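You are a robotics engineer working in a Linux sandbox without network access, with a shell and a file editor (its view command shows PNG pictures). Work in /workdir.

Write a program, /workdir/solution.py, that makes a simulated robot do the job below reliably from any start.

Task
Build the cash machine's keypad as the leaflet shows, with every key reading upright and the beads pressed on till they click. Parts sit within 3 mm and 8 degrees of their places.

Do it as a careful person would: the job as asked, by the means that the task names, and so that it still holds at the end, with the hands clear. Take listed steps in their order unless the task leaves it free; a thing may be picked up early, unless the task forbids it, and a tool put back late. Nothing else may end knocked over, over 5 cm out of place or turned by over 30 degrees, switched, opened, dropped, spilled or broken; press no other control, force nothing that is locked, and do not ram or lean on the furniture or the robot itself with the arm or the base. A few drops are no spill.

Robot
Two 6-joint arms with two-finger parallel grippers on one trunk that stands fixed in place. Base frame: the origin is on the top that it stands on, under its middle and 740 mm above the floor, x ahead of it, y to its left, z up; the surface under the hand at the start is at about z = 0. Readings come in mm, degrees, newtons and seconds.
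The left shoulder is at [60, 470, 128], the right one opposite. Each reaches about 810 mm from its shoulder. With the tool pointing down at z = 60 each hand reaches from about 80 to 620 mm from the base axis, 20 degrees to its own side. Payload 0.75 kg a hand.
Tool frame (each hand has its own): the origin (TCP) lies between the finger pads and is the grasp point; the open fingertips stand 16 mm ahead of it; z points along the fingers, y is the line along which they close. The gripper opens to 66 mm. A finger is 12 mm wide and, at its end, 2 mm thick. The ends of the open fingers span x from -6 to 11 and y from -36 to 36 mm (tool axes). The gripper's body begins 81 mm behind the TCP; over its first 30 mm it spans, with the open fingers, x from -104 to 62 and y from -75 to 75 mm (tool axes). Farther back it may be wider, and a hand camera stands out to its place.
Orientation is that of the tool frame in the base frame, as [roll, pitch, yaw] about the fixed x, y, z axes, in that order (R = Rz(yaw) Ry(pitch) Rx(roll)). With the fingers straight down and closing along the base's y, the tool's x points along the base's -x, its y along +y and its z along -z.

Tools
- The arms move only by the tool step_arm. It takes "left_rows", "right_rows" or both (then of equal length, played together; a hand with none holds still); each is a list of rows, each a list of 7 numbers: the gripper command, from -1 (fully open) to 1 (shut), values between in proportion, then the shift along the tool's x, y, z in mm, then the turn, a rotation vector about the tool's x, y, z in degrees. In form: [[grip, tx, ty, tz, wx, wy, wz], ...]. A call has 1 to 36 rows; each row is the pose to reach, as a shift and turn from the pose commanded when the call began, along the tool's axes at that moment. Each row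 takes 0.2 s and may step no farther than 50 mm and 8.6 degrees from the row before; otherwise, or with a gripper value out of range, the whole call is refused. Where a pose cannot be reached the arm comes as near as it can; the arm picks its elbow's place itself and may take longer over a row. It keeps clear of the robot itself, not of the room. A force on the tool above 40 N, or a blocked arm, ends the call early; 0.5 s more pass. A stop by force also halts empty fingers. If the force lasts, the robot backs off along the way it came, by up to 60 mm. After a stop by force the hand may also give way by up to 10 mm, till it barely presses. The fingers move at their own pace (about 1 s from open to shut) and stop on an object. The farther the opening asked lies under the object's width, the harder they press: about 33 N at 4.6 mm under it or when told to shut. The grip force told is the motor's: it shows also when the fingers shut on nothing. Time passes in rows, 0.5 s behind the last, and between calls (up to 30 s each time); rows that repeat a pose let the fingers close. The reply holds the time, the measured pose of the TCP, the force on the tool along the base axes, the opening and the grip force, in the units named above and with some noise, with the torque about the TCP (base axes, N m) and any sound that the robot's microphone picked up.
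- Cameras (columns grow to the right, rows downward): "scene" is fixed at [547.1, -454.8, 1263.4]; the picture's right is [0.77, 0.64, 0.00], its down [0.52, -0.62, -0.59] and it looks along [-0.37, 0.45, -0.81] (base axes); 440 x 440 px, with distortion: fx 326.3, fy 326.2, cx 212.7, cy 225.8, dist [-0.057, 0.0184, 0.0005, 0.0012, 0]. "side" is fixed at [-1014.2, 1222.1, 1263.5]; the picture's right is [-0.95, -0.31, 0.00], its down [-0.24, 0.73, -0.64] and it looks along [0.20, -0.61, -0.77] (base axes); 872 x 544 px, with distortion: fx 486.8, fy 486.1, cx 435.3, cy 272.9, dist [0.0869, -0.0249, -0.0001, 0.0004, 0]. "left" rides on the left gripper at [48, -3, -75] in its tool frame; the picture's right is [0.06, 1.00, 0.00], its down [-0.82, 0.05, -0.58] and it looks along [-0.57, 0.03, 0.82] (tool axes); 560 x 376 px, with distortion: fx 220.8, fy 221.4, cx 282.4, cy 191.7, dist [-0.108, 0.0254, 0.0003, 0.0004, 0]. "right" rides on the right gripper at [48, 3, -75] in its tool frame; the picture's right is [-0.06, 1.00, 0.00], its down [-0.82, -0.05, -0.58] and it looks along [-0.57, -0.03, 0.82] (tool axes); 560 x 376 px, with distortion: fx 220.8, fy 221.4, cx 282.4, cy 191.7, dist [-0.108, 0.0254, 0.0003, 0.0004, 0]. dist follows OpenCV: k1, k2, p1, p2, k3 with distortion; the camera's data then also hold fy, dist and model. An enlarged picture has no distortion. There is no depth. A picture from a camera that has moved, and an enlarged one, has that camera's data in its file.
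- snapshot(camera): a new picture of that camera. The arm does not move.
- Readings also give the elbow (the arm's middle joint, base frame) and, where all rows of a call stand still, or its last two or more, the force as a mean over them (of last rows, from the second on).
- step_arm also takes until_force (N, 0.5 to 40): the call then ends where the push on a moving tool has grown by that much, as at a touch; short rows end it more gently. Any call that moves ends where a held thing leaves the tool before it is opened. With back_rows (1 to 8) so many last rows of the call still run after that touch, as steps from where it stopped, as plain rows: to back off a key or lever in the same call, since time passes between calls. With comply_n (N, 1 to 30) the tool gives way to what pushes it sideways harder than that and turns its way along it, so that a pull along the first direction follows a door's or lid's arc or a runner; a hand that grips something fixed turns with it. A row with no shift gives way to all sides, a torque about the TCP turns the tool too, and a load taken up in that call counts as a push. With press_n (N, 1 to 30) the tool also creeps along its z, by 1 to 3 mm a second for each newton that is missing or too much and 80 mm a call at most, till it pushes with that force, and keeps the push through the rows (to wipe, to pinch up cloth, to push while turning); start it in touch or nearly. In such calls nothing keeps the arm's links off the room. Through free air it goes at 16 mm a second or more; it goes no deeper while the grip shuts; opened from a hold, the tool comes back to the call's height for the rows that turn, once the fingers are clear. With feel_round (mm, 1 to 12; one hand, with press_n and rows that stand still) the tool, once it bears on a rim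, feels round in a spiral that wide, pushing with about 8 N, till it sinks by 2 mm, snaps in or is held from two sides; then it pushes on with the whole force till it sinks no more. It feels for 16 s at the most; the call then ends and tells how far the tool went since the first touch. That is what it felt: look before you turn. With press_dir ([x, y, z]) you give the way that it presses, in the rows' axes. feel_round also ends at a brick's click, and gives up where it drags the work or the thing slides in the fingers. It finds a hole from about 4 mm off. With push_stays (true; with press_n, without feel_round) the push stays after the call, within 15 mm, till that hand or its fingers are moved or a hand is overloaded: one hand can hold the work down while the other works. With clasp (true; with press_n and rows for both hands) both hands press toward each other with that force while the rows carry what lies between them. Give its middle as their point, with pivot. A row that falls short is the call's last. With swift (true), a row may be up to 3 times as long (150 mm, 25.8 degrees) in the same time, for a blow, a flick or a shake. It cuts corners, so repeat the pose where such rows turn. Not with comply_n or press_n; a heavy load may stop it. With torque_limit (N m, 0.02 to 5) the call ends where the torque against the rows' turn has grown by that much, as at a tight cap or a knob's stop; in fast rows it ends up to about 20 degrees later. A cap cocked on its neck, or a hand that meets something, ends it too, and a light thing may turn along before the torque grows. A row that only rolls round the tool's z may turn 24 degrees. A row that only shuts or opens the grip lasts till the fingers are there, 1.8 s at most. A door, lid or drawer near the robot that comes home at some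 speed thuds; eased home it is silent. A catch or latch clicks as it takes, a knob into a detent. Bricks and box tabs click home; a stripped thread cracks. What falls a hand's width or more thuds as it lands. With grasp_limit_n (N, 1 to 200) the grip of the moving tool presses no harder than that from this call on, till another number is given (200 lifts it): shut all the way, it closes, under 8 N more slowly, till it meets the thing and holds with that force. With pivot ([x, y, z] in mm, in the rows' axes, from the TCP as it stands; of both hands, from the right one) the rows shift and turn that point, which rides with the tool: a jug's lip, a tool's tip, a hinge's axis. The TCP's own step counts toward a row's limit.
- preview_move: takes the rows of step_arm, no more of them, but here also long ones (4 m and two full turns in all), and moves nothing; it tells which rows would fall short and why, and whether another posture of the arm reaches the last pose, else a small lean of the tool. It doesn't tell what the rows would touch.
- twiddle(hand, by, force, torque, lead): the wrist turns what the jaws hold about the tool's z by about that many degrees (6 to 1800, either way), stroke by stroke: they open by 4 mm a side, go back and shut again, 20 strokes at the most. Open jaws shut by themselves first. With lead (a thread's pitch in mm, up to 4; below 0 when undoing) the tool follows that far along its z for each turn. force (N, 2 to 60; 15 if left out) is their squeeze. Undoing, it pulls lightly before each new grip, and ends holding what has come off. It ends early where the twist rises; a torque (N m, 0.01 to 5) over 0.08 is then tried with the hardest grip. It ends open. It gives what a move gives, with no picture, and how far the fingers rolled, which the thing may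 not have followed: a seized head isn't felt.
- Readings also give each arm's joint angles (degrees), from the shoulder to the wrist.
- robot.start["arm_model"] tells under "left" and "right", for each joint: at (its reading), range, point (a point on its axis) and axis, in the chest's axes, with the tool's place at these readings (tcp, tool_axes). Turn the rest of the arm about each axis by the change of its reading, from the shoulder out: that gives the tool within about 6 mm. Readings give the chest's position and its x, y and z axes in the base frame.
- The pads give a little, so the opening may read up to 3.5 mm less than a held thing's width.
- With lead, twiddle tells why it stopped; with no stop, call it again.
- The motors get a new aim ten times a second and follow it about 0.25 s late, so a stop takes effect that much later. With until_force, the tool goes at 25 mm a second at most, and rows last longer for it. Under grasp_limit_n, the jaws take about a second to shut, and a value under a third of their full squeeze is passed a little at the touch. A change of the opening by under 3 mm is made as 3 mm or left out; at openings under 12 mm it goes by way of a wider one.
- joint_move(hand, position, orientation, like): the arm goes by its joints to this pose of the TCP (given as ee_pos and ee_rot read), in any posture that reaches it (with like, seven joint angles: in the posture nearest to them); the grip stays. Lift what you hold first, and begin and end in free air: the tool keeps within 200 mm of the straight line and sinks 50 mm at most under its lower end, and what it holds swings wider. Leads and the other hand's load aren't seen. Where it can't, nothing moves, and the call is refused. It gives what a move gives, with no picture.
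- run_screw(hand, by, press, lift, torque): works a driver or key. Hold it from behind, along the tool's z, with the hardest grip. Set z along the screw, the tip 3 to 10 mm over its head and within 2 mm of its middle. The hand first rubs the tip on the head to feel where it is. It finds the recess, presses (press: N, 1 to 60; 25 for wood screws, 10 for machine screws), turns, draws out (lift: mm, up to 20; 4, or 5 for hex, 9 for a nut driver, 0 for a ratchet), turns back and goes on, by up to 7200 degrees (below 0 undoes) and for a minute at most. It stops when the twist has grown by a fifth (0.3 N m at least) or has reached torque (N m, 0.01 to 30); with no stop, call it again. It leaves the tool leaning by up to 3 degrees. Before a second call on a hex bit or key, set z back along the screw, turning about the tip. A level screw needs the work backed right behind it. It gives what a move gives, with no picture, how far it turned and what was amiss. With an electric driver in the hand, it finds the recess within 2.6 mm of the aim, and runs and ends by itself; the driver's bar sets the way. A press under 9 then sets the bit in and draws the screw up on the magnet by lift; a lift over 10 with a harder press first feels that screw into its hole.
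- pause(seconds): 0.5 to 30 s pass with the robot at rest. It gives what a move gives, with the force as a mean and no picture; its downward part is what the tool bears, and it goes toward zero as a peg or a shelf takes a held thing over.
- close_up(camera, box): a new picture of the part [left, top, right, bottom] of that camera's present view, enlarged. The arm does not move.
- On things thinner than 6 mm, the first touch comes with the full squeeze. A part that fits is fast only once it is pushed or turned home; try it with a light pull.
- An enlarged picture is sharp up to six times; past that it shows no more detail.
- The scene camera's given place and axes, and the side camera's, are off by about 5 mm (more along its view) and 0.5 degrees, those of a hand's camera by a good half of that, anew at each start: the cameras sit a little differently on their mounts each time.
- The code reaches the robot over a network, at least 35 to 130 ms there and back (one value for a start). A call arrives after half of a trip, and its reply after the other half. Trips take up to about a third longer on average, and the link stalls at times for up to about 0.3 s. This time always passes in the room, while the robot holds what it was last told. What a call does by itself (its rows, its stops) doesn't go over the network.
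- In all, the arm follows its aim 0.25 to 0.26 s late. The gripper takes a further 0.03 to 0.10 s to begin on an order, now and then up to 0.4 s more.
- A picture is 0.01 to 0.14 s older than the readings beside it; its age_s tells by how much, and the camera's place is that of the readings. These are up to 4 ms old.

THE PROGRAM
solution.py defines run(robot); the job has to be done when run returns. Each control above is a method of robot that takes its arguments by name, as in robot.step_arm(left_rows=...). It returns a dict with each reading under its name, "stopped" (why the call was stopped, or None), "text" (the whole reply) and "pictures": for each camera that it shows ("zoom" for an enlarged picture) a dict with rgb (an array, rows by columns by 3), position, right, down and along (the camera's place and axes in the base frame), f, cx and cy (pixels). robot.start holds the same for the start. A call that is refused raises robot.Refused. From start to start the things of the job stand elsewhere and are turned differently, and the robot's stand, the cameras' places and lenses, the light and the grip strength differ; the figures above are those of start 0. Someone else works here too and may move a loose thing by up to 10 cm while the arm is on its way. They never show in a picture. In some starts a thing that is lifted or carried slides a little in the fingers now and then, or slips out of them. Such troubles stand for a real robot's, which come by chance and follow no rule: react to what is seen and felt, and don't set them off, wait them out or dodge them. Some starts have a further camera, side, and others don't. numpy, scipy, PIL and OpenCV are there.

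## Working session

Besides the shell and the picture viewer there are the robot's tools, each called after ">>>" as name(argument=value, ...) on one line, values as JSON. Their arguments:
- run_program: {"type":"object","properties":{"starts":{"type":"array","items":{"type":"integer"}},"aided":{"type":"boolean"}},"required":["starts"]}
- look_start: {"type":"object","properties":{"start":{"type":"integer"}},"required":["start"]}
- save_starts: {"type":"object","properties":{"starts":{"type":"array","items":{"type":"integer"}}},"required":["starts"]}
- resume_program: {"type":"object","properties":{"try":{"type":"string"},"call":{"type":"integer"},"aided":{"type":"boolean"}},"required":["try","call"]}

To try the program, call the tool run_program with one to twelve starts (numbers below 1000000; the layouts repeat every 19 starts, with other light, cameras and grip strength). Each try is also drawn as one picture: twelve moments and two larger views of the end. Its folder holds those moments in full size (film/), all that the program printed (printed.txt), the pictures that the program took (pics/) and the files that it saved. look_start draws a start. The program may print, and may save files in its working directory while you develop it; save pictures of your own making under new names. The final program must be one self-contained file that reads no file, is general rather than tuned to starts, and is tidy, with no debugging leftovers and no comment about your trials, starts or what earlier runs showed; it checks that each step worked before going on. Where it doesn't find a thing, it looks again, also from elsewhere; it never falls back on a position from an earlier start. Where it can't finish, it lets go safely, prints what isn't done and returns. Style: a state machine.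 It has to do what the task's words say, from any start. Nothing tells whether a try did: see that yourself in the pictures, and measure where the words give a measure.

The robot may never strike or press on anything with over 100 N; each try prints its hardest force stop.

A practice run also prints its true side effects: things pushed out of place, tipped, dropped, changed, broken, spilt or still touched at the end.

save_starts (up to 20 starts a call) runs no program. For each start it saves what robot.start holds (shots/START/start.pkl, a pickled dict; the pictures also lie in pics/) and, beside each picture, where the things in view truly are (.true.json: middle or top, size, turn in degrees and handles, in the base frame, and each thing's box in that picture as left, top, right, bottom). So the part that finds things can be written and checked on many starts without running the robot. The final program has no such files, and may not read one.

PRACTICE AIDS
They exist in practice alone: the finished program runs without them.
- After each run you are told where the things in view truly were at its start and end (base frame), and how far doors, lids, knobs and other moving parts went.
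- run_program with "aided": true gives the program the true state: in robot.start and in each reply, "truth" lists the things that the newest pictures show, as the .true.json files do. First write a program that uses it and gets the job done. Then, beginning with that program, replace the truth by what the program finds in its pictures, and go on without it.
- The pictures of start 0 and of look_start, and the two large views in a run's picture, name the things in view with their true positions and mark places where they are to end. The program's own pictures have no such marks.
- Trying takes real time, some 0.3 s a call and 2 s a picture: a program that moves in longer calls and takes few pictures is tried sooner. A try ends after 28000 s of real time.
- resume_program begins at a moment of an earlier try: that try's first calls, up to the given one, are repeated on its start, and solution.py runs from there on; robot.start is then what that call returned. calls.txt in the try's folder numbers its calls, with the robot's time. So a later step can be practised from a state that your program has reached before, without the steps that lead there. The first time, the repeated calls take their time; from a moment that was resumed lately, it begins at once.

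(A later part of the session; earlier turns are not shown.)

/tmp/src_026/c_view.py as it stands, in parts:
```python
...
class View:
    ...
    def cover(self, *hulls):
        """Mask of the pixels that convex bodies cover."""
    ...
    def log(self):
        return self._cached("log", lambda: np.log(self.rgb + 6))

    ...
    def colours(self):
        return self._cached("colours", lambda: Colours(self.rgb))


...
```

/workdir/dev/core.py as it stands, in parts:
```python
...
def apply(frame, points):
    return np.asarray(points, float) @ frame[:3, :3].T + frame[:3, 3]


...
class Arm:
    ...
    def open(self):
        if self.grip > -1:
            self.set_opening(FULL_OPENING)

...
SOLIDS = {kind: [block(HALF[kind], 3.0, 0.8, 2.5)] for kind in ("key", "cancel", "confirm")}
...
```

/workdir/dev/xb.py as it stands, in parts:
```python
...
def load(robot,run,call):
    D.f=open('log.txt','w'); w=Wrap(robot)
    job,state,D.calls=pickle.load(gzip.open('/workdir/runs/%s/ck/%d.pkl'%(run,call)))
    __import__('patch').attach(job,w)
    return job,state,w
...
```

```bash
cd /workdir; cat src/k_grasp.py src/l_scout.py
```

```text
# ---------------------------------------------------------------- planning grasps

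STEEPEST_PUT = 40


@dataclass(eq=False)
class Grasp:
    """The tool's pose in a part's frame, the width between the fingers, and the lean from the part's axis."""
    tool: np.ndarray
    width: float
    lean: float
    cost: float


@dataclass(eq=False)
class Stance:
    """A way for an arm to take or leave a part that has the pose frame; gap is the fingers' room on each side."""
    arm: Arm
    grasp: Grasp
    frame: np.ndarray
    gap: float
    cost: float

    @property
    def tool(self):
        return self.frame @ self.grasp.tool

    @property
    def opening(self):
        return min(self.grasp.width + 2 * self.gap, FULL_OPENING)


@dataclass
class Move:
    """One carry of a part: to its seat, or to a free spot from which it can go on."""
    pick: Stance
    put: Stance
    cost: float
    final: bool


def grasps_at(tip, axis, width, leans, cost, backs=(0, 2.5), down=-Z):
    """Grasps with the fingertips at a point of a part, closing along an axis, leaning about it from the way down."""
    grasps = []
    for closing, lean, back in itertools.product((axis, -axis), sorted({*leans, *np.negative(leans)}), backs):
        along = turn(closing * lean) @ down
        tool = pose(tip - (TIP + back) * along, np.c_[np.cross(closing, along), closing, along])
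        grasps.append(Grasp(tool, width, math.copysign(round(angle(along, -Z)), lean), cost + 2 * back))
    return grasps


@functools.cache
def grasps_of(kind):
    """Ways to hold a kind of part: by its sides or, where it lies, by its top and bottom."""
    half, leans = HALF[kind], (0, 10, 20, 30, 40, 50, 60, 75, 90, 105, 117, 130, 140)
    if kind == "frame":
        webs = 2 * (KEY_PITCH - HALF["key"][0] - PLAY)
        return [grasp for seat, axis, cost in (("5", X, 4), ("5", Y, 4), ("6", X, 0))
                for grasp in grasps_at((0, KEY_SEATS[seat][1], -1.5), axis, webs, (0, 8, 16), cost, (0, 1))]
    if kind == "stick":
        grasps = grasps_at(-Z, Y, 18, leans[:5], 0)
        grasps += [grasp for y in (-3, 3) for grasp in grasps_at((0, y, -4.5), X, 30, (62,), 10, (0,)) if y * grasp.tool[1, 2] < 0]
        grasps += grasps_at(-2 * Z, X, 30, (135,), 10, (0,))
    elif kind == "bead":
        grasps = [grasp for yaw in range(0, 180, 30) for grasp in grasps_at(0 * Z, turn(Z * yaw) @ X, 17, leans, 5, (-2.5, 0))]
    else:
        grasps = [grasp for axis in (X, Y) for grasp in grasps_at(0.5 * Z, axis, 2 * half @ axis, leans, 0.3 * (half @ axis - half[1]))]
    heights = np.concatenate(SOLIDS[kind])[:, 2]
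    for down in (Y, -Y) if kind == "stick" else (X, -X, Y, -Y):
        grasps += grasps_at(Z * (heights.max() + heights.min()) / 2, Z, np.ptp(heights), (0, 15, 30), 15, (0,), down)
    return grasps


def symmetries(kind):
    """Turns of a part after which it looks and fits the same."""
    return [pose(axes=turn(Z * yaw)) for yaw in range(0, 360, {"bead": 30, "switch": 90}.get(kind, 360))]


def strain(arm, tools):
    """How awkward tool poses are for an arm; endless where they are out of the question."""
    spare, guard = room(arm.side, *joints_for(arm.side, tools)), foot_room(arm.side, tools)
    lean = np.degrees(np.arccos(np.clip(-tools[..., 2, 2], -1, 1)))
    cost = 0.2 * lean + 0.004 * lean ** 2 + (10 - spare).clip(0) + 0.2 * (30 - guard).clip(0)
    return np.where((spare > -4) & (guard > -25) & (lean < 52), cost, np.inf)


class Planner:
    """Finds the moves that bring a part to its seat, given what stands on the bench and which stances have failed.
    It can take some parts as gone, and keep the spots on which it leaves the part far from a place."""

    def __init__(self, arms, bench, part, failed=(), caution=1.0, gone=(), avoid=None):
        self.arms, self.bench, self.part, self.failed, self.avoid = arms, bench, part, failed, avoid
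        self.terrain = bench.terrain(part, *gone, caution=caution)
        self.checked = {}

    def stance(self, arm, grasp, frame):
        """The stance with the most room for the fingers, or None if the hand does not fit or reach there."""
        tool = frame @ grasp.tool
        key = (arm.side, grasp.width, *np.round(tool[:3], 2).ravel())
        if key not in self.checked:
            self.checked[key] = self._finger_room(arm, tool, grasp.width)
        if self.checked[key] is None:
            return None
        gap, cost = self.checked[key]
        cost += 25 * sum(other.arm is arm and norm(step_to(other.tool, tool)) < 14 for other in self.failed)
        return Stance(arm, grasp, frame, gap, cost + float(strain(arm, tool)))

    def _finger_room(self, arm, tool, width):
        way = [tool @ pose(-Z * back) for back in (0, 6, 13, 22, STANDOFF)]
        body = np.concatenate([apply(frame, hand_points(width + 10)[1]) for frame in way[::4]])
        tight = next((cost for spread, cost in ((14, 0), (7, 8)) if self.terrain.clearance(body, spread) > spread / 2), None)
        if tight is None:
            return None
        for gap, spread, cost in ((7, 5, 0), (5, 3, 2), (4, 2, 5), (3, 1, 10)):
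            tips = np.concatenate([apply(frame, hand_points(min(width + 2 * gap, FULL_OPENING))[0]) for frame in way]
                                  + [apply(tool, hand_points(width)[0])])
            clearance = self.terrain.clearance(tips, spread)
            if clearance > 0.9:
                spare = min(arm.room(frame) for frame in (tool, way[-1], shifted(tool, STANDOFF * Z)))
                if spare > 1.5 and arm.clears_foot(way[::-1]):
                    return gap, tight + cost + 2 * max(3 - clearance, 0) + max(6 - spare, 0)
                return None
        return None

    def stances(self, frames, steepest=180):
        """All stances at a part in one of these poses."""
        grasps = [grasp for grasp in grasps_of(self.part.kind) if abs(grasp.lean) <= steepest]
        tools = np.array([grasp.tool for grasp in grasps])
        found = [self.stance(arm, grasps[index], frame) for arm in self.arms for frame in frames
                 for index in np.flatnonzero(strain(arm, frame @ tools) < np.inf)]
        return [stance for stance in found if stance]

    def move(self, seat):
        """The best next move of the part toward a seat (None: only stand it upright), or None."""
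        picks = self.stances([self.part.pose @ symmetry for symmetry in symmetries(self.part.kind)])
        puts = [] if seat is None else self.stances([shifted(seat, Z)], steepest=30)
        for put in puts:
            put.cost += 0.02 * put.grasp.lean ** 2 + 2 * put.grasp.cost
        by_grasp = {(put.arm, put.grasp): put for put in puts}
        moves = [Move(pick, put, pick.cost + put.cost, True) for pick in picks
                 if (put := by_grasp.get((pick.arm, pick.grasp)))]
        best = min(moves, key=lambda move: move.cost, default=None)
        if not picks or self.part.kind == "frame" or (best and best.cost < 35 + min(put.cost for put in puts)):
            return best
        anyhow = [Stance(arm, grasp, None, 0, grasp.cost) for arm in self.arms for grasp in grasps_of(self.part.kind)]
        onward = puts or [stance for stance in anyhow if stance.grasp.lean == 0]
        upright = [pick for pick in picks if abs(pick.grasp.lean) <= 62]
        staged = self._staged(upright, onward, [np.eye(3)])
        if best or staged:
            return min(filter(None, (best, staged)), key=lambda move: move.cost)
        lying = [turn(way * 90) for way in (X, -X, Y, -Y)][:2 if self.part.kind == "stick" else 4]
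        return self._staged(picks, [stance for stance in anyhow if 50 <= abs(stance.grasp.lean) <= 62], lying)

    def _free_spots(self, attitudes):
        """Poses on open mat in which the part could be left."""
        (near, right), (far, left) = self.bench.mat
        spots = [(x, y, 0) for x in np.arange(near + 20, far - 19, 20.0) for y in np.arange(right + 20, left - 19, 20.0)]
        spots = np.array(spots)[self.terrain.heights(np.array(spots), 24) <= MAT_TOP]
        if self.avoid is not None:
            spots = spots[np.linalg.norm(spots - self.avoid, axis=1) > 130]
        points, frames = load_points(self.part.kind), []
        for attitude, yaw in itertools.product(attitudes, range(0, 360, 30 if len(attitudes) == 1 else 90)):
            axes = turn(Z * yaw) @ attitude
            turned = points @ axes.T
            free = self.terrain.heights(spots[:, None] + turned, 8).max(1) <= MAT_TOP
            frames += [pose(spot + Z * (MAT_TOP - turned[:, 2].min()), axes) for spot in spots[free]]
        return np.array(frames).reshape(-1, 4, 4)

    def _tipped(self, grasp, attitude):
        """Change of a part's pose in which it is put down tipped, to fall level, where the hand would lean too far."""
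        excess = abs(grasp.lean) - STEEPEST_PUT
        if excess <= 0 or attitude[2, 2] < 1:
            return np.eye(4)
        axes = turn(grasp.tool[:3, 1] * -math.copysign(excess, grasp.lean))
        points = SOLIDS[self.part.kind][0]
        return pose(Z * (points[:, 2].min() - (points @ axes[2]).min()), axes)

    def _staged(self, picks, onward, attitudes):
        """The best move to a free spot at which one of the onward stances can take the part up."""
        frames = self._free_spots(attitudes)
        picks, onward = cheapest(picks, 40), cheapest(onward, 40)
        if not (picks and onward and len(frames)):
            return None
        tips = [self._tipped(pick.grasp, attitudes[0]) for pick in picks]
        first = np.array([pick.cost + pick.grasp.cost + strain(pick.arm, frames @ (tip @ pick.grasp.tool))
                          for pick, tip in zip(picks, tips)])
        second = np.array([stance.cost + strain(stance.arm, frames @ stance.grasp.tool) for stance in onward])
        extra = 25 + 0.02 * np.linalg.norm(frames[:, :3, 3] - self.part.place, axis=1)
        extra += 8 * (self.terrain.heights(frames[:, :3, 3], 40) > MAT_TOP)
        total, best = first.min(0) + second.min(0) + extra, None
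        for index in np.argsort(total)[:400]:
            if total[index] == np.inf or (best and total[index] > best.cost - 3):
                break
            frame = frames[index]
            puts = [(picks[k].cost + picks[k].grasp.cost + put.cost, picks[k], put) for k in np.argsort(first[:, index])[:3]
                    if first[k, index] < np.inf and (put := self.stance(picks[k].arm, picks[k].grasp, frame @ tips[k]))]
            takes = [onward[k].cost + take.cost for k in np.argsort(second[:, index])[:3]
                     if puts and second[k, index] < np.inf and (take := self.stance(onward[k].arm, onward[k].grasp, frame))]
            if takes:
                cost, pick, put = min(puts, key=lambda option: option[0])
                if best is None or cost + min(takes) + extra[index] < best.cost:
                    best = Move(pick, put, cost + min(takes) + extra[index], False)
        return best


def cheapest(stances, count):
    """So many of the cheapest stances that differ in arm or grasp, taken in turn from each arm and lean."""
    groups = {}
    for stance in sorted(stances, key=lambda stance: stance.cost + stance.grasp.cost):
        groups.setdefault((stance.arm, stance.grasp.lean), {}).setdefault(stance.grasp, stance)
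    turns = itertools.zip_longest(*(group.values() for group in groups.values()))
    return [stance for row in turns for stance in row if stance][:count]


@functools.cache
def load_points(kind):
    """Points all over a part."""
    return np.concatenate([box_points(solid.min(0), solid.max(0), 12) for solid in SOLIDS[kind]])

# ---------------------------------------------------------------- learning what lies where

KIT = {"key": 9, "cancel": 1, "confirm": 1, "switch": 1, "stick": 1, "bead": 3, "frame": 1}
CONVINCING = 0.42


class Scout:
    """Keeps the bench's list of parts true to what the cameras show."""

    def __init__(self, hands, bench):
        self.hands, self.bench = hands, bench
        self.rounds = 0
        self.red_spots = []

    def missing(self):
        return [kind for kind, count in KIT.items() if sum(part.kind == kind for part in self.bench.parts) < count]

    def survey(self):
        """Charts the bench anew; returns whether the mat and the base are known."""
        views = self.hands.survey((0, 45, -45)[self.rounds % 3])
        self.rounds += 1
        self.bench.map_plates([view for view in views if view.registered] or views)
        if self.bench.base is None:
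            return False
        self.bench.map_loose_things(views)
        self.red_spots = self.bench.red_spots(views)
        log('  red spots', *self.red_spots)  #dbg
        return True

    def inspect_leads(self):
        """Looks closely at each unexplained patch until no part is missing."""
        visited = []
        while set(self.missing()) - {"frame"}:
            leads = [spot for spot, _ in self.bench.leads() if all(norm(spot - other) > 22 for other in visited)]
            if not leads:
                return
            busy = self.hands.busy
            here = busy.tool[:2, 3] if busy else np.zeros(2)
            spot = min(leads, key=lambda spot: norm(spot - here) + 300 * bool(busy and busy.sign * spot[1] < -20))
            visited.append(spot)
            self.identify(np.r_[spot, self.bench.ground(spot) + 10], True)

    def inspect_keypad(self):
        """Looks all over the base for parts that have fallen on it."""
        grid = [apply(self.bench.base, (x, y, 12)) for x, y in ((35, -60), (-35, -60), (-35, 0), (35, 0), (35, 60), (-35, 60))]
        for point in self.red_spots + grid:
            if set(self.missing()) - {"frame"}:
                self.identify(point)

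    def relocate(self, part, fell=False):
        """Forgets a part and looks for it where it was last. On the keypad its colour is no help, so its edges are traced."""
        self.bench.parts = [other for other in self.bench.parts if other is not part]
        middle = np.concatenate(part.solids()).mean(0)
        point = np.r_[middle[:2], self.bench.levels(middle)[0] + 10]
        self.bench.fallen = point if fell else None
        if part.kind != "frame":
            self.identify(point)
        if part.kind == "frame" or part.kind != "bead" and self.bench.on_keypad(point, 70 * fell):
            for spin in (0, 60, 30):
                if part.kind in self.missing():
                    self._trace(part, point, spin)

    def _trace(self, lost, point, spin):
        views, wide = [], lost.kind == "frame"
        for bearing in range(spin, 360, 120):
            with contextlib.suppress(Trouble):
                toward = unit(turn(Z * bearing) @ X + (3 if wide else 1.2) * Z)
                views.append(self.hands.look_at(point, 70, toward, 120 * wide)[0 if wide else 1])
        if len(views) > 1:
            fit = fit_fallen(lost.kind, views, self.bench.terrain(caution=0), lost.pose)
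            log('   traced', fit.support, fit.seen, fit.pose[:3, 3])  #dbg
            show(views[-1], lost.kind, fit.pose)  #dbg
            if fit.support > (0.52 if lost.kind == "stick" else 0.62) and fit.seen > 0.5:
                self.add(self._part_at(lost.kind, fit.pose, views, views))

    def add(self, part):
        """Enters a part that was seen, in place of what was known of it; returns False for a seated one."""
        for other in self.bench.parts:
            if other.seated and (other.kind == part.kind and norm(other.place - part.place) < 8 or other.name == part.name):
                return False
        self.bench.parts = [other for other in self.bench.parts if other.seated or not (
            part.name and other.name == part.name or other.kind == part.kind and norm(other.place - part.place) < 14)]
        self.bench.parts.append(part)
        self.bench.explain(part)
        log('  found', part.kind, part.name, part.place, 'yaw', yaw_of(part.pose), 'tilt', angle(part.pose[:3, 2], Z))  #dbg
        return True

    def identify(self, point, charted=False):
        """Looks at a spot from up to three sides and enters the part that lies there; returns whether there is one."""
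        log(' identify', point)  #dbg
        wides, closes, toward, levels = [], [], None, self.bench.levels(point)
        for _ in range(3):
            try:
                wide, close = self.hands.look_at(point, 45, toward)
            except Trouble:
                return False
            wides.append(wide)
            closes.append(close)
            keys = keys_in(close, point, 38)
            for key in keys:
                key.pose = at_rest([close], key.kind, key.pose, levels)
            if any([self.add(key) and norm((key.place - point)[:2]) < HALF[key.kind][0] + 8 for key in keys]):
                return True
            show(close)  #dbg
            if charted and all(norm(spot - point[:2]) > 18 for spot, _ in self.bench.leads()):
                return False
            if len(closes) > 1 and (part := self._by_shape(wides, closes, point, levels)):
                self.add(part)
                return True
            toward = unit(turn(Z * 120 * len(closes)) @ unit((closes[0].eye - point) * (1, 1, 0)) + 1.2 * Z)
        return False

    def _by_shape(self, wides, closes, point, levels):
        options = []
        for kind, pair in itertools.product(set(self.missing()) - {"frame"}, itertools.combinations(range(len(closes)), 2)):
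            views = [(wides if kind == "stick" else closes)[index] for index in pair]
            merit, fit = fit_shape(kind, views, point, 45 if kind == "stick" else 20, levels)
            if merit > CONVINCING and all(norm(fit.pose[:3, 3] - part.place) > 15 for part in self.bench.parts):
                options.append((merit, kind, fit.pose, views))
        log('   shapes', [(kind, round(merit, 2)) for merit, kind, _, _ in options])  #dbg
        if not options:
            return None
        _, kind, frame, views = max(options, key=lambda option: option[0])
        if kind == "stick":
            views = views + self._look_across(frame)
            frame = fit_stick(views, frame).pose
        show(views[-1], kind, frame)  #dbg
        return self._part_at(kind, frame, views, closes)

    def _part_at(self, kind, frame, views, closes):
        """The part whose outline has been fitted to some views, the right way up."""
        part = Part(kind, at_rest(views, kind, frame, self.bench.levels(frame[:3, 3])), None if kind in ("key", "bead") else kind)
        if kind in PEN_INSET:
            self._find_face(part, closes)
        if kind == "bead" and abs(part.pose[2, 2]) < 0.7:
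            self._find_top(part, closes)
        return part

    def _look_across(self, frame):
        """Views of the whole stick from both its sides, which tell its ends apart."""
        views, across = [], unit(np.cross(frame[:3, 0], Z))
        for side in (1, -1):
            with contextlib.suppress(Trouble):
                views.append(self.hands.look_at(apply(frame, TONGUE_MIDDLE), 60, unit(side * across + 1.3 * Z))[1])
        return views

    def _find_top(self, part, views):
        """Turns the pose of a bead that lies on its side so that the narrow face is at its top end."""
        evidence = narrow_end(views, part.pose)
        for side in (1, -1):
            if abs(evidence) < 0.1:
                evidence += self.look_for_top(part.pose, side * np.cross(part.pose[:3, 2], Z) + 2 * Z)
        log('   narrow end', evidence)  #dbg
        if evidence < 0:
            part.pose = part.pose @ OVER

    def look_for_top(self, frame, toward):
        """What one more look, from a direction, tells of a bead's narrow end."""
        with contextlib.suppress(Trouble):
            views = self.hands.look_at(frame[:3, 3], 26, unit(toward))[1:]
            if fit := refit(views, "bead", frame, (5, 5, 5, 3, 3, 2)):
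                return narrow_end(views, fit.pose)
        return 0.0

    def _find_face(self, part, views):
        """Turns the pose of a key whose face was not read so that its face is at the right end."""
        ends = [part.pose, part.pose @ OVER]

        def facing(view, end):
            return float(unit(view.eye - part.place) @ end[:3, 2])

        for end in ends:
            if abs(end[2, 2]) < 0.7 and max(facing(view, end) for view in views) < 0.55:
                with contextlib.suppress(Trouble):
                    views = views + [self.hands.look_at(part.place, 35, unit(end[:3, 2] + 0.9 * Z))[1]]
            for view in views:
                if facing(view, end) > 0.35 and (fit := refit([view], part.kind, end, (3, 3, 4, 2, 2, 2))):
                    score, name, frame = read_face(view, fit.pose, part.kind)
                    log('   face', name, score, facing(view, end))  #dbg
                    if score > 0.62:
                        part.pose, part.name = pose(part.place, frame[:3, :3]), name
                        return
        part.pose = min(ends, key=lambda end: max(facing(view, end) for view in views))
```

```bash
cd /workdir; for f in runs/029_start*/log.txt; do grep -n -B9 -A3 BLOCKED $f | cut -c1-170 | sed "s#^#$(basename $(dirname $f)) #" | grep -E "err|BLOCKED|at grasp|settled|staged"; done | head -70
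```

```text
029_start13 183-   err right 0 18 [4.4 6.8 -4.5 -6.5 5.0 5.5] [-2.6 0.6 -5.0]
029_start13 187-   err right 0 3 [0.5 3.2 -6.5 -4.5 7.5 0.4] [0.4 -0.7 -0.2]
029_start13 188-   err right 0 4 [-1.5 3.4 -0.2 -2.2 0.8 -2.3] [1.5 -1.8 -3.6]
029_start13 189-   err right 0 2 [-0.9 2.9 -5.4 -1.0 2.3 -0.3] [1.6 0.3 -0.2]
029_start13 190-   err right 0 2 [-0.7 1.9 2.0 -1.0 -0.6 -0.2] [0.4 -1.4 -3.2]
029_start13 191-   err right 0 2 [0.2 -0.6 10.1 -0.3 -7.2 0.3] [-1.0 -1.6 -4.8]
029_start13 192:   BLOCKED [0.2 -0.1 0.1 1.1 1.7 4.7]
029_start13 193-   at grasp [-0.2 0.1 -0.1 -1.1 -1.7 -4.7]
029_start13 195-   err right 0 4 [-0.1 -5.1 3.5 -0.1 -1.5 -1.8] [-0.0 -0.3 3.3]
029_start15 718-   err right 0 14 [1.6 6.3 -2.1 3.3 2.6 0.4] [-2.5 1.4 -5.4]
029_start15 722-   err right 0 4 [-0.1 8.0 -4.9 2.3 2.8 -1.4] [-0.5 0.4 -5.6]
029_start15 723-   err right 0 2 [-0.2 2.7 0.7 2.3 2.6 -1.5] [-1.5 -0.7 -3.3]
029_start15 724-   err right 0 4 [-0.6 2.6 0.4 -0.9 0.6 2.1] [0.1 -1.2 -3.0]
029_start15 725-   err right 0 2 [-0.5 2.1 2.1 1.7 -4.3 -0.8] [0.1 0.2 -3.1]
029_start15 726-   err right 0 2 [-0.5 -2.7 -3.7 0.3 1.4 -0.5] [1.4 0.8 4.8]
029_start15 727:   BLOCKED [-0.4 0.3 0.0 -1.5 -0.9 -4.8]
029_start15 728-   at grasp [0.4 -0.3 -0.0 1.5 0.9 4.8]
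029_start15 729-   err right 0 3 [0.3 -4.0 3.6 0.6 1.5 0.2] [-1.4 -0.7 2.0]
029_start15 730-   err right 0 5 [-0.6 1.7 -1.1 0.8 -0.4 -1.6] [0.5 -0.0 -1.1]
029_start16 1939-   err left 0 2 [-0.4 4.0 -0.1 4.2 -2.0 -1.1] [0.9 0.2 -4.3]
029_start16 1940-   err left 0 2 [-0.1 3.7 1.9 3.6 -1.2 0.5] [0.6 1.1 -5.3]
029_start16 1941:   BLOCKED [-0.5 0.2 0.1 -0.7 -1.2 5.3]
029_start16 1942-   settled [-0.5 0.2 0.1 -0.7 -1.1 5.3]
029_start16 1943-   err left 1 3 [-0.4 0.1 -0.0 2.4 -0.6 1.4] [0.3 -0.0 -0.2]
029_start36 1376-   err left 0 3 [0.3 8.1 -7.4 0.2 4.1 1.2] [0.5 -0.2 -4.4]
029_start36 1377-   err left 0 2 [0.5 4.3 -0.8 -1.0 0.6 1.1] [0.0 0.5 -4.1]
029_start36 1378:   BLOCKED [-0.4 -0.2 0.0 0.0 -0.6 4.1]
029_start36 1379-   settled [-0.4 -0.2 0.0 -0.0 -0.5 4.0]
029_start45 1101-   err left 0 2 [-1.3 2.6 7.0 2.0 -3.0 -1.6] [-1.2 1.3 -6.1]
029_start45 1102-   err left 0 3 [-0.0 -6.1 -1.4 0.8 2.3 0.1] [0.4 -0.2 6.9]
029_start45 1103:   BLOCKED [0.4 0.3 -0.0 -0.5 0.3 -6.9]
029_start45 1104-   settled [0.4 0.3 -0.0 -0.4 0.2 -6.9]
029_start45 1105-   err left 1 6 [-0.2 1.3 -0.6 2.6 -2.2 -0.7] [0.9 -0.6 -0.8]
```

```bash
cd /workdir; cat dev/q22.py; cat dev/ck.py; sed -n 1,110p src/c_view.py
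```

```text
# replays every PICK's first fit offline (enlarged view only)
from ck import *
import glob,devlog,re,collections
S=collections.defaultdict(list)
for d in sorted(glob.glob('/workdir/runs/025_start*')):
    run=d.split('/')[-1]; L=open(d+'/log.txt').read().split('\n')
    for i,l in enumerate(L):
        if not l.startswith('== PICK'): continue
        call=int(l.split('call ')[1].split()[0]); j=next(k for k in range(i,len(L)) if 'refit' in L[k]); n=int(L[j+1].split()[1])
        job,st=ck(run,call)
        if st.name!='PICK' or job.part.kind in('frame',): continue
        v,k,f=devlog.load(run,n); f0=job.move.pick.frame
        g=fit_lying([v],k,f0,job.bench.levels(job.part.place))
        sup=lambda p:fit_edges([v],p,part_edges(k),(.02,)*6,(.5,)).support
        if g is None: print(run[-3:],call,k,'None','old %.2f'%sup(f)); continue
        e=step_to(g,f); S[k].append(is_level(k,g))
        if norm(e[:3])>4 or norm(e[3:])>2.5: print(run[-3:],call,k,'lvl',is_level(k,f0),is_level(k,g),'new %.2f old %.2f'%(sup(g),sup(f)),'vs plan',step_to(g,f0),'z %.1f'%g[2,3])
print({k:(sum(v),len(v)) for k,v in S.items()})
import sys,pickle,gzip; sys.path.insert(0,'/workdir/dev')
from core import *
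class Mock:
    class Refused(Exception): pass
    def preview_move(s,**k): return {'text':'all rows fine'}
def ck(run,call):
    job,state,_=pickle.load(gzip.open('/workdir/runs/%s/ck/%d.pkl'%(run,call)))
    __import__('patch').attach(job,Mock())
    return job,state
np.set_printoptions(precision=1,suppress=True,linewidth=170)

# ---------------------------------------------------------------- pictures

MAT_TOP = 8.0
GRID = 10.0


def camera_pose(picture):
    u, _, vt = np.linalg.svd(np.stack([picture["right"], picture["down"], picture["along"]], 1))
    return pose(picture["position"], u @ vt)


def blur(image, sigma):
    return cv2.GaussianBlur(image, (0, 0), sigma)


def disc(radius):
    size = 2 * max(1, int(round(radius))) + 1
    return cv2.getStructuringElement(cv2.MORPH_ELLIPSE, (size, size))


def morph(mask, operation, radius):
    return cv2.morphologyEx(mask.astype(np.uint8), operation, disc(radius)) > 0


def lookup(image, uv, outside=0.0):
    """Bilinear samples of an image at pixel positions of any shape."""
    points = np.asarray(uv, np.float32).reshape(-1, 2)
    count = len(points)
    padded = np.zeros((count // 512 + 1, 512, 2), np.float32)
    padded.reshape(-1, 2)[:count] = points
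    values = cv2.remap(image, padded, None, cv2.INTER_LINEAR, borderValue=(outside,) * 4)
    return values.reshape(-1, *image.shape[2:])[:count].reshape(*np.shape(uv)[:-1], *image.shape[2:])


class View:
    """A picture, the best known pose of its camera, and the pixels that the hand hides."""

    def __init__(self, picture, camera):
        self.rgb = picture["rgb"].astype(np.float32)
        self.shape = self.rgb.shape[:2]
        self.focal = np.array([picture["f"], picture.get("fy", picture["f"])])
        self.centre = np.array([picture["cx"], picture["cy"]]) - 0.5
        self.lens = np.array(picture.get("dist", np.zeros(5)), float)
        self.camera = camera
        self.hidden = np.zeros(self.shape, bool)
        self.registered = False
        self._cache = {}

    @property
    def eye(self):
        return self.camera[:3, 3]

    def local(self, points):
        return (np.asarray(points, float) - self.eye) @ self.camera[:3, :3]

    def project(self, points):
        local = self.local(points)
        xy = local[..., :2] / np.maximum(local[..., 2:], 1e-3)
        if self.lens.any():
            k1, k2, p1, p2, _ = self.lens
            x, y = np.moveaxis(np.clip(xy, -4, 4), -1, 0)
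            r2 = x * x + y * y
            bend = 1 + k1 * r2 + k2 * r2 * r2
            xy = np.stack([x * bend + 2 * p1 * x * y + p2 * (r2 + 2 * x * x),
                           y * bend + p1 * (r2 + 2 * y * y) + 2 * p2 * x * y], -1)
        return xy * self.focal + self.centre

    def rays(self, uv):
        """Camera-frame rays, with z = 1, through pixels."""
        uv = np.asarray(uv, float)
        matrix = np.array([[self.focal[0], 0, self.centre[0]], [0, self.focal[1], self.centre[1]], [0, 0, 1]])
        xy = cv2.undistortPointsIter(uv.reshape(-1, 1, 2), matrix, self.lens, None, None, (3, 20, 1e-6))
        return np.concatenate([xy.reshape(uv.shape), np.ones(uv.shape[:-1] + (1,))], -1)

    def scale(self, point):
        """Pixels per millimetre at a point."""
        return self.focal[0] / max(self.local(point)[2], 20.0)

    def free(self, uv, border=2):
        """Whether pixels lie in the picture and are not hidden."""
        inside = (uv >= border).all(-1) & (uv < np.array(self.shape[::-1]) - 1 - border).all(-1)
        column, row = np.moveaxis(np.where(inside[..., None], uv + 0.5, 0).astype(int), -1, 0)
        return inside & ~self.hidden[row, column]

    def cover(self, *hulls):
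        """Mask of the pixels that convex bodies cover."""
        mask = np.zeros(self.shape, np.uint8)
        for points in hulls:
            local = self.local(points)
            points = points[local[:, 2] > 0.3 * np.linalg.norm(local, axis=1)]
            if len(points) > 2:
                uv = np.clip(self.project(points), -4000, 4000)
                cv2.fillConvexPoly(mask, cv2.convexHull(np.round(uv).astype(np.int32)), 1)
        return mask > 0

    def masked(self, more):
        """The same view with more pixels hidden, or with none."""
        view = copy.copy(self)
        view.hidden = np.zeros(self.shape, bool) if more is None else self.hidden | more
        return view

    def _cached(self, name, make):
        if name not in self._cache:
            self._cache[name] = make()
        return self._cache[name]

    @property
    def log(self):
        return self._cached("log", lambda: np.log(self.rgb + 6))
```

```bash
cd /workdir; cat dev/devlog.py; cat dev/x4.py; cat dev/chaos.py | head -70; cat src/j_hands.py
```

```text
import numpy as np,cv2,pickle,os,time,gzip
class D: on=False; f=None; calls=0; t=0; pic=0; n=0
def fmt(a):
    if isinstance(a,np.ndarray): return '['+' '.join('%.1f'%v for v in a.ravel())+']'
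    return '%.2f'%a if isinstance(a,(float,np.floating)) else str(a)
def log(*a):
    if D.f: print(*map(fmt,a),file=D.f,flush=True)
def show(view,kind=None,frame=None):
    if not D.f: return
    D.n+=1; os.makedirs('dbg',exist_ok=True)
    jpg=cv2.imencode('.jpg',view.rgb.astype(np.uint8)[...,::-1],[cv2.IMWRITE_JPEG_QUALITY,96,cv2.IMWRITE_JPEG_SAMPLING_FACTOR,cv2.IMWRITE_JPEG_SAMPLING_FACTOR_444])[1]
    pickle.dump((jpg,view.focal,view.centre,view.lens,view.camera,cv2.imencode('.png',view.hidden.astype(np.uint8))[1],kind,frame),open('dbg/%03d.pkl'%D.n,'wb'))
    log('      pic',D.n,'call',D.calls)
def load(run,n):
    import core
    jpg,f,c,lens,cam,hid,kind,frame=pickle.load(open('/workdir/runs/%s/dbg/%03d.pkl'%(run,int(n)),'rb'))
    v=core.View(dict(rgb=cv2.imdecode(jpg,1)[...,::-1],f=f[0],fy=f[1],cx=c[0]+.5,cy=c[1]+.5,dist=lens),cam); v.hidden=cv2.imdecode(hid,0)>0
    return v,kind,frame
def overlay(view,kind,frame,e=None):
    import core
    im=view.rgb.astype(np.uint8).copy()
    if kind:
        e=e or (core.base_edges if kind=='base' else core.part_edges(kind))(view,frame)
        for u in view.project(core.apply(frame,e.points)):
            if np.abs(u).max()<3000: cv2.circle(im,(int(u[0]*16),int(u[1]*16)),16,(0,60,255),-1,cv2.LINE_AA,4)
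    return im
def sheet(ims,cols,width,out='/workdir/v/a.png',names=None):
    ims=[cv2.resize(np.ascontiguousarray(i),(width,width*i.shape[0]//i.shape[1]),interpolation=cv2.INTER_AREA) for i in ims]
    for i,n in zip(ims,names or []): cv2.putText(i,str(n),(3,12),0,0.4,(255,255,0),1,cv2.LINE_AA)
    h=max(i.shape[0] for i in ims); S=np.zeros((h*-(-len(ims)//cols),width*cols,3),np.uint8)
    for k,i in enumerate(ims): S[k//cols*h:k//cols*h+i.shape[0],k%cols*width:(k%cols+1)*width]=i
    cv2.imwrite(out,S[...,::-1])
class Wrap:
    def __init__(s,r): s.r=r; s.start=r.start; s.Refused=r.Refused
    def __getattr__(s,n):
        def f(**k):
            D.calls+=1; r=getattr(s.r,n)(**k); D.t=r.get('time',D.t)
            if r.get('stopped'): log('   STOPPED',r['stopped'])
            snd=[l for l in r['text'].split('\n') if 'sound' in l.lower() or 'heard' in l.lower()]
            if snd: log('   SOUND',snd)
            if n=='step_arm':
                odd=[l for l in r['text'].split('\n') if not l.startswith(('left','right','time','chest','heard'))]
                if odd: log('   TEXT',odd)
            return r
        return f
    def __getstate__(s): return {'x':1}
    def __setstate__(s,d): pass
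def checkpoint(job,state):
    if not D.f: return
    log('==',state.name,job.step,'call',D.calls,'t',round(D.t),'cpu',round(time.process_time()))
    os.makedirs('ck',exist_ok=True)
    with gzip.open('ck/%d.pkl'%D.calls,'wb',1) as f: pickle.dump((job,state,D.calls),f)
import traceback,core,chaos,os,resource
from core import *
from devlog import D,Wrap,log
def run(robot,calm=()):
    D.f=open('log.txt','w'); job=Job(Wrap(robot)); start=int(os.getcwd().split('start')[-1])
    def decide(j):
        if start in calm or j.stance is None or j.stance is not j.move.put or getattr(j,'dropped',0)>=5: return False
        seen=j.__dict__.setdefault('dropkinds',[])
        p={'frame':0.5,'stick':0.4,'switch':0.3}.get(j.part.kind,0.16)*(0.3 if j.part.kind in seen and j.part.kind!='key' else 1)
        if chaos.RNG.random()<p: seen.append(j.part.kind); return True
        return False
    chaos.install(job,decide)
    try: job.run()
    except Exception: traceback.print_exc(file=D.f)
    log('END calls',D.calls,'t',D.t,'MB',resource.getrusage(0).ru_maxrss//1024)
"""development only: lets go of parts in mid-carry, to practise finding them again"""
import core,os,pickle,gzip,re,copy,cv2
from core import *
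from devlog import D,log
RNG=np.random.default_rng(abs(hash(os.getcwd()))%10**6)
def install(job,decide):
    plain=core.Hands.travel
    def travel(self,arm,goal,load=np.zeros((0,3)),terrain=None):
        if not(len(load) and job.hold and decide(job)): return plain(self,arm,goal,load,terrain)
        legs,_=route(arm,goal,terrain,load,TRAVEL_FLOOR)
        if legs is None: return plain(self,arm,goal,load,terrain)
        k=max(range(len(legs)),key=lambda i:norm(tool_at(arm.side,legs[i][0])[:2,3]-tool_at(arm.side,legs[i][-1])[:2,3]))
        for leg in legs[:k]: arm.follow(leg,24.)
        path=legs[k]; m=60 if job.part.kind=='frame' else 5
        on=[i for i,q in enumerate(path) if (np.abs(apply(inverse(job.bench.base),tool_at(arm.side,q)[:3,3]))[:2]<HALF['frame'][:2]+m).all()]
        cut=max(int(RNG.choice(on if on and RNG.random()<0.4 else range(len(path))))-1,1)
        arm.follow(path[:cut],24.)
        arm.grip=float(1-2*min(job.hold.origin.grasp.width+7,66)/66)
        with contextlib.suppress(Trouble): arm.follow(path[cut:cut+3] or path[-1:],24.)
        arm.send([arm.aim]*3)
        log('CHAOS drop',job.part.kind,job.hold.frame[:3,3]); job.dropped=getattr(job,'dropped',0)+1
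        raise Trouble('chaos')
    core.Hands.travel=travel
def pack(v):
    jpg=cv2.imencode('.jpg',v.rgb.astype(np.uint8)[...,::-1],[cv2.IMWRITE_JPEG_QUALITY,97,cv2.IMWRITE_JPEG_SAMPLING_FACTOR,cv2.IMWRITE_JPEG_SAMPLING_FACTOR_444])[1]
    return jpg,v.focal,v.centre,v.lens,v.camera,cv2.imencode('.png',v.hidden.astype(np.uint8))[1],v.registered
def unpack(t):
    jpg,f,c,lens,cam,hid,reg=t
    v=core.View(dict(rgb=cv2.imdecode(jpg,1)[...,::-1],f=f[0],fy=f[1],cx=c[0]+.5,cy=c[1]+.5,dist=lens),cam); v.hidden=cv2.imdecode(hid,0)>0; v.registered=reg
    return v
def save(bench,kind,frame,wides,closes,truth=None):
    os.makedirs('drops',exist_ok=True); n=len(os.listdir('drops'))
    with gzip.open('drops/%d.pkl'%n,'wb',1) as f: pickle.dump((bench,kind,frame,[pack(v) for v in wides],[pack(v) for v in closes],truth),f)
def loadcase(fn):
    b,k,f,w,c,t=pickle.load(gzip.open(fn)); b.fallen=None
    return b,k,f,[unpack(x) for x in w],[unpack(x) for x in c],t
def record(job,part,frame):
    hands,bench=job.hands,job.bench
    bench.parts=[p for p in bench.parts if p is not part]
    middle=apply(frame,np.concatenate(SOLIDS[part.kind]).mean(0)); bench.fallen=middle
    point=np.r_[middle[:2],bench.levels(middle)[0]+10]; W,C,toward=[],[],None; truth=[]
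    for k in range(4):
        try: w,c=hands.look_at(point,70,toward)
        except Trouble: break
        W.append(w);C.append(c); truth=hands.link.call('snapshot',camera='scene').get('truth') if k==3 else truth
        toward=unit(turn(Z*120*len(C))@unit((C[0].eye-point)*(1,1,0))+1.2*Z)
    save(bench,part.kind,frame,W,C,truth)

# ---------------------------------------------------------------- moving and looking

class Hands:
    """Both arms at the bench. One works while the other waits aside."""

    SURVEY = [(140, 330, -12), (245, 330, 0), (335, 330, 0), (400, 330, 12),
              (400, 110, 12), (335, 110, 0), (245, 110, 0), (150, 120, -12)]

    def __init__(self, robot, bench):
        self.link, self.bench = Link(robot), bench
        self.arms = [Arm(self.link, side) for side in ("left", "right")]
        self.busy = None

    def travel(self, arm, goal, load=np.zeros((0, 3)), terrain=None):
        if self.busy is not arm:
            self.rest()
        self.busy = arm
        floor = UNKNOWN_FLOOR if self.bench.base is None else TRAVEL_FLOOR
        legs, speed = route(arm, goal, terrain or self.bench.terrain(), load, floor)
        for leg in legs:
            arm.follow(leg, speed)

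    def park(self, arm):
        self.busy = arm
        self.travel(arm, pose((270, arm.sign * 410, 210), DOWN))
        self.busy = None

    def rest(self):
        if self.busy:
            self.park(self.busy)

    def withdraw(self):
        """Draws the working hand back along its fingers, as far as it can go."""
        for distance in (STANDOFF, STANDOFF / 2):
            goal = self.busy.tool @ pose(-Z * distance)
            if self.busy.room(goal) > 0:
                self.busy.slide(goal, 8)
                return

    def glance(self, arm, screens=()):
        """A whole picture, which also tells where the hand truly is. The screens are what the hand holds."""
        view = arm.picture()
        before = arm.tool  #dbg
        view.registered = self.bench.register(arm, arm.reading, view, grid_pose(view))
        if view.registered and self.bench.unexplained.any():
            self.bench.carve(view)
        if not view.registered:
            self.bench.register_by_plate(arm, view, screens)
        log('   glance', arm.side, view.registered, step_to(arm.tool, before), arm.q.round())  #dbg
        return view

    def survey(self, spin):
        """Pictures of the whole bench from above, the hands turned by spin; the first ones also calibrate the cameras."""
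        shots = []
        for arm in sorted(self.arms, key=lambda arm: arm is not self.busy):
            self.park(arm)
            arm.open()
        for arm in self.arms:
            mine = []
            for x, y, lean in self.SURVEY:
                with contextlib.suppress(Trouble):
                    self.travel(arm, pose((x, arm.sign * y, 230), turn(Y * -lean) @ turn(Z * spin * arm.sign) @ DOWN))
                view = arm.picture()
                mine.append((arm, arm.reading, view))
            arm.mounted = arm.mounted or fit_mount(arm, [view for _, _, view in mine])
            shots += mine
        for arm, reading, view in shots:
            view.camera = arm.calibration.true(reading) @ arm.mount
        views = [view for _, _, view in shots]
        grids = [grid_pose(view) for view in views]
        if self.bench.lines is None:
            self.bench.anchor(views, grids)
        for shot, grid in zip(shots, grids):
            shot[2].registered = self.bench.register(*shot, grid)
        for arm, reading, view in shots:
            if not view.registered:
                view.camera = arm.calibration.true(reading) @ arm.mount
        return views

    def look_at(self, point, radius, toward=None, nearest=0):
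        """Goes where a camera sees the point well; returns a whole picture and an enlarged one."""
        terrain = self.bench.terrain()
        for arm, tool in itertools.islice(viewpoints(self.arms, point, terrain, toward, self.busy, nearest), 4):
            try:
                self.travel(arm, tool, terrain=terrain)
            except Trouble:
                continue
            arm.open()
            return self.glance(arm), arm.picture(point, radius)
        raise Trouble("no way to look at a spot")
```

```bash
cd /workdir/dev; sed -n 110,150p ../src/c_view.py; cat > q30.py <<'E'
from ck import *
import glob,devlog,collections
S=collections.defaultdict(list)
for d in sorted(glob.glob('/workdir/runs/029_start*')+glob.glob('/workdir/runs/025_start*')):
    run=d.split('/')[-1]; L=open(d+'/log.txt').read().split('\n')
    for i,l in enumerate(L):
        if not l.startswith('   refit'): continue
        w=l.split(); 
        if float(w[2])<0.55 or float(w[3])<0.3: continue
        n=int(L[i+1].split()[1]); v,k,f=devlog.load(run,n)
        if k=='frame': continue
        m=v.cover(*[apply(f,s) for s in SOLIDS[k]])&~v.hidden
        if m.sum()<20: continue
        S[k].append((float(v.colours.mat[m].mean()),run,n,w[2]))
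for k,v in S.items():
    v.sort(reverse=True); print(k,len(v),[(round(a,2),r[2:],n,s) for a,r,n,s in v[:6]])
E
time python3 q30.py
```

```text
        return self._cached("log", lambda: np.log(self.rgb + 6))

    @property
    def grey(self):
        return self._cached("grey", lambda: self.log @ np.float32([0.4, 0.45, 0.15]))

    @property
    def colours(self):
        return self._cached("colours", lambda: Colours(self.rgb))


class Colours:
    """Masks of the colours on the bench, from the red and blue shares of each pixel."""

    def __init__(self, rgb):
        smooth = blur(rgb, 0.9)
        logs = np.log(smooth + 3)
        red, blue = logs[..., 0] - logs[..., 1], logs[..., 2] - logs[..., 1]
        self.light = smooth.max(-1)
        self.warmth = red - blue
        self.mat = (red < -0.15) & (blue < -0.08) & (blue > -0.6) & (self.warmth < 0.25)
        self.lime = (red < 0.0) & (blue < -0.7)
        self.red = (red > 0.42) & (blue > np.maximum(-0.5 * red - 0.15, 0.25 - 1.1 * red))
        self.yellow = (red > 0.1) & (red < 0.48) & (blue < -0.76)
        self.warm = (self.warmth > np.interp(self.light, (190, 245), (0.42, 0.27))) & ~self.mat
        self.grey = (np.abs(self.warmth - 0.1) < 0.24) & (red > -0.15)
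        self.black = (red > -0.15) & (self.light < 0.3 * np.percentile(self.light[::4, ::4], 80))


def grid_pose(view):
    """Camera pose that makes the mat's ruling square, its covariance, and where the heavy lines are."""
    mat = morph(view.colours.mat & ~view.hidden, cv2.MORPH_ERODE, 2)
    if mat.sum() < 2500:
        return None
    light, weight = np.log(view.rgb.sum(2) + 10), mat.astype(np.float32)
    sigma = float(np.clip(view.focal[0] * 2 / max(view.eye[2], 60), 1.5, 6))
    relief = np.clip(light - blur(light * weight, sigma) / (blur(weight, sigma) + 1e-4), -0.12, 0.3)
    rows, columns = np.nonzero(mat)
    chosen = np.random.default_rng(0).permutation(len(rows))[:30000]
    rows, columns = rows[chosen], columns[chosen]
    rays, relief = view.rays(np.c_[columns, rows]), relief[rows, columns]
key 1261 [(0.67, '5_start212', 82, '0.57'), (0.33, '5_start205', 105, '0.55'), (0.32, '5_start205', 97, '0.57'), (0.19, '5_start209', 159, '0.90'), (0.15, '5_start205', 106, '0.75'), (0.14, '5_start205', 107, '0.70')]
switch 171 [(0.08, '5_start213', 30, '0.91'), (0.06, '5_start207', 21, '0.80'), (0.06, '9_start31', 46, '0.76'), (0.06, '5_start213', 27, '0.70'), (0.05, '5_start206', 22, '0.95'), (0.05, '9_start31', 37, '0.71')]
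stick 123 [(1.0, '9_start14', 33, '0.81'), (1.0, '9_start14', 32, '0.99'), (0.62, '5_start214', 36, '0.74'), (0.08, '5_start214', 35, '0.86'), (0.07, '5_start214', 34, '0.91'), (0.01, '9_start45', 33, '0.91')]
bead 410 [(0.1, '5_start202', 67, '0.89'), (0.07, '9_start14', 73, '1.00'), (0.03, '5_start205', 85, '0.71'), (0.03, '5_start210', 83, '0.78'), (0.02, '5_start215', 60, '0.93'), (0.02, '5_start215', 66, '0.72')]
confirm 116 [(0.01, '5_start213', 159, '0.97'), (0.01, '5_start210', 163, '0.99'), (0.0, '9_start18', 206, '0.93'), (0.0, '9_start16', 302, '0.96'), (0.0, '9_start14', 188, '1.00'), (0.0, '5_start213', 158, '0.99')]
cancel 162 [(0.01, '9_start217', 178, '0.88'), (0.0, '5_start216', 157, '0.99'), (0.0, '5_start206', 151, '0.98'), (0.0, '5_start213', 166, '1.00'), (0.0, '5_start210', 172, '0.98'), (0.0, '9_start13', 176, '0.99')]
real	0m53.705s
user	0m44.845s
sys	0m7.883s
```

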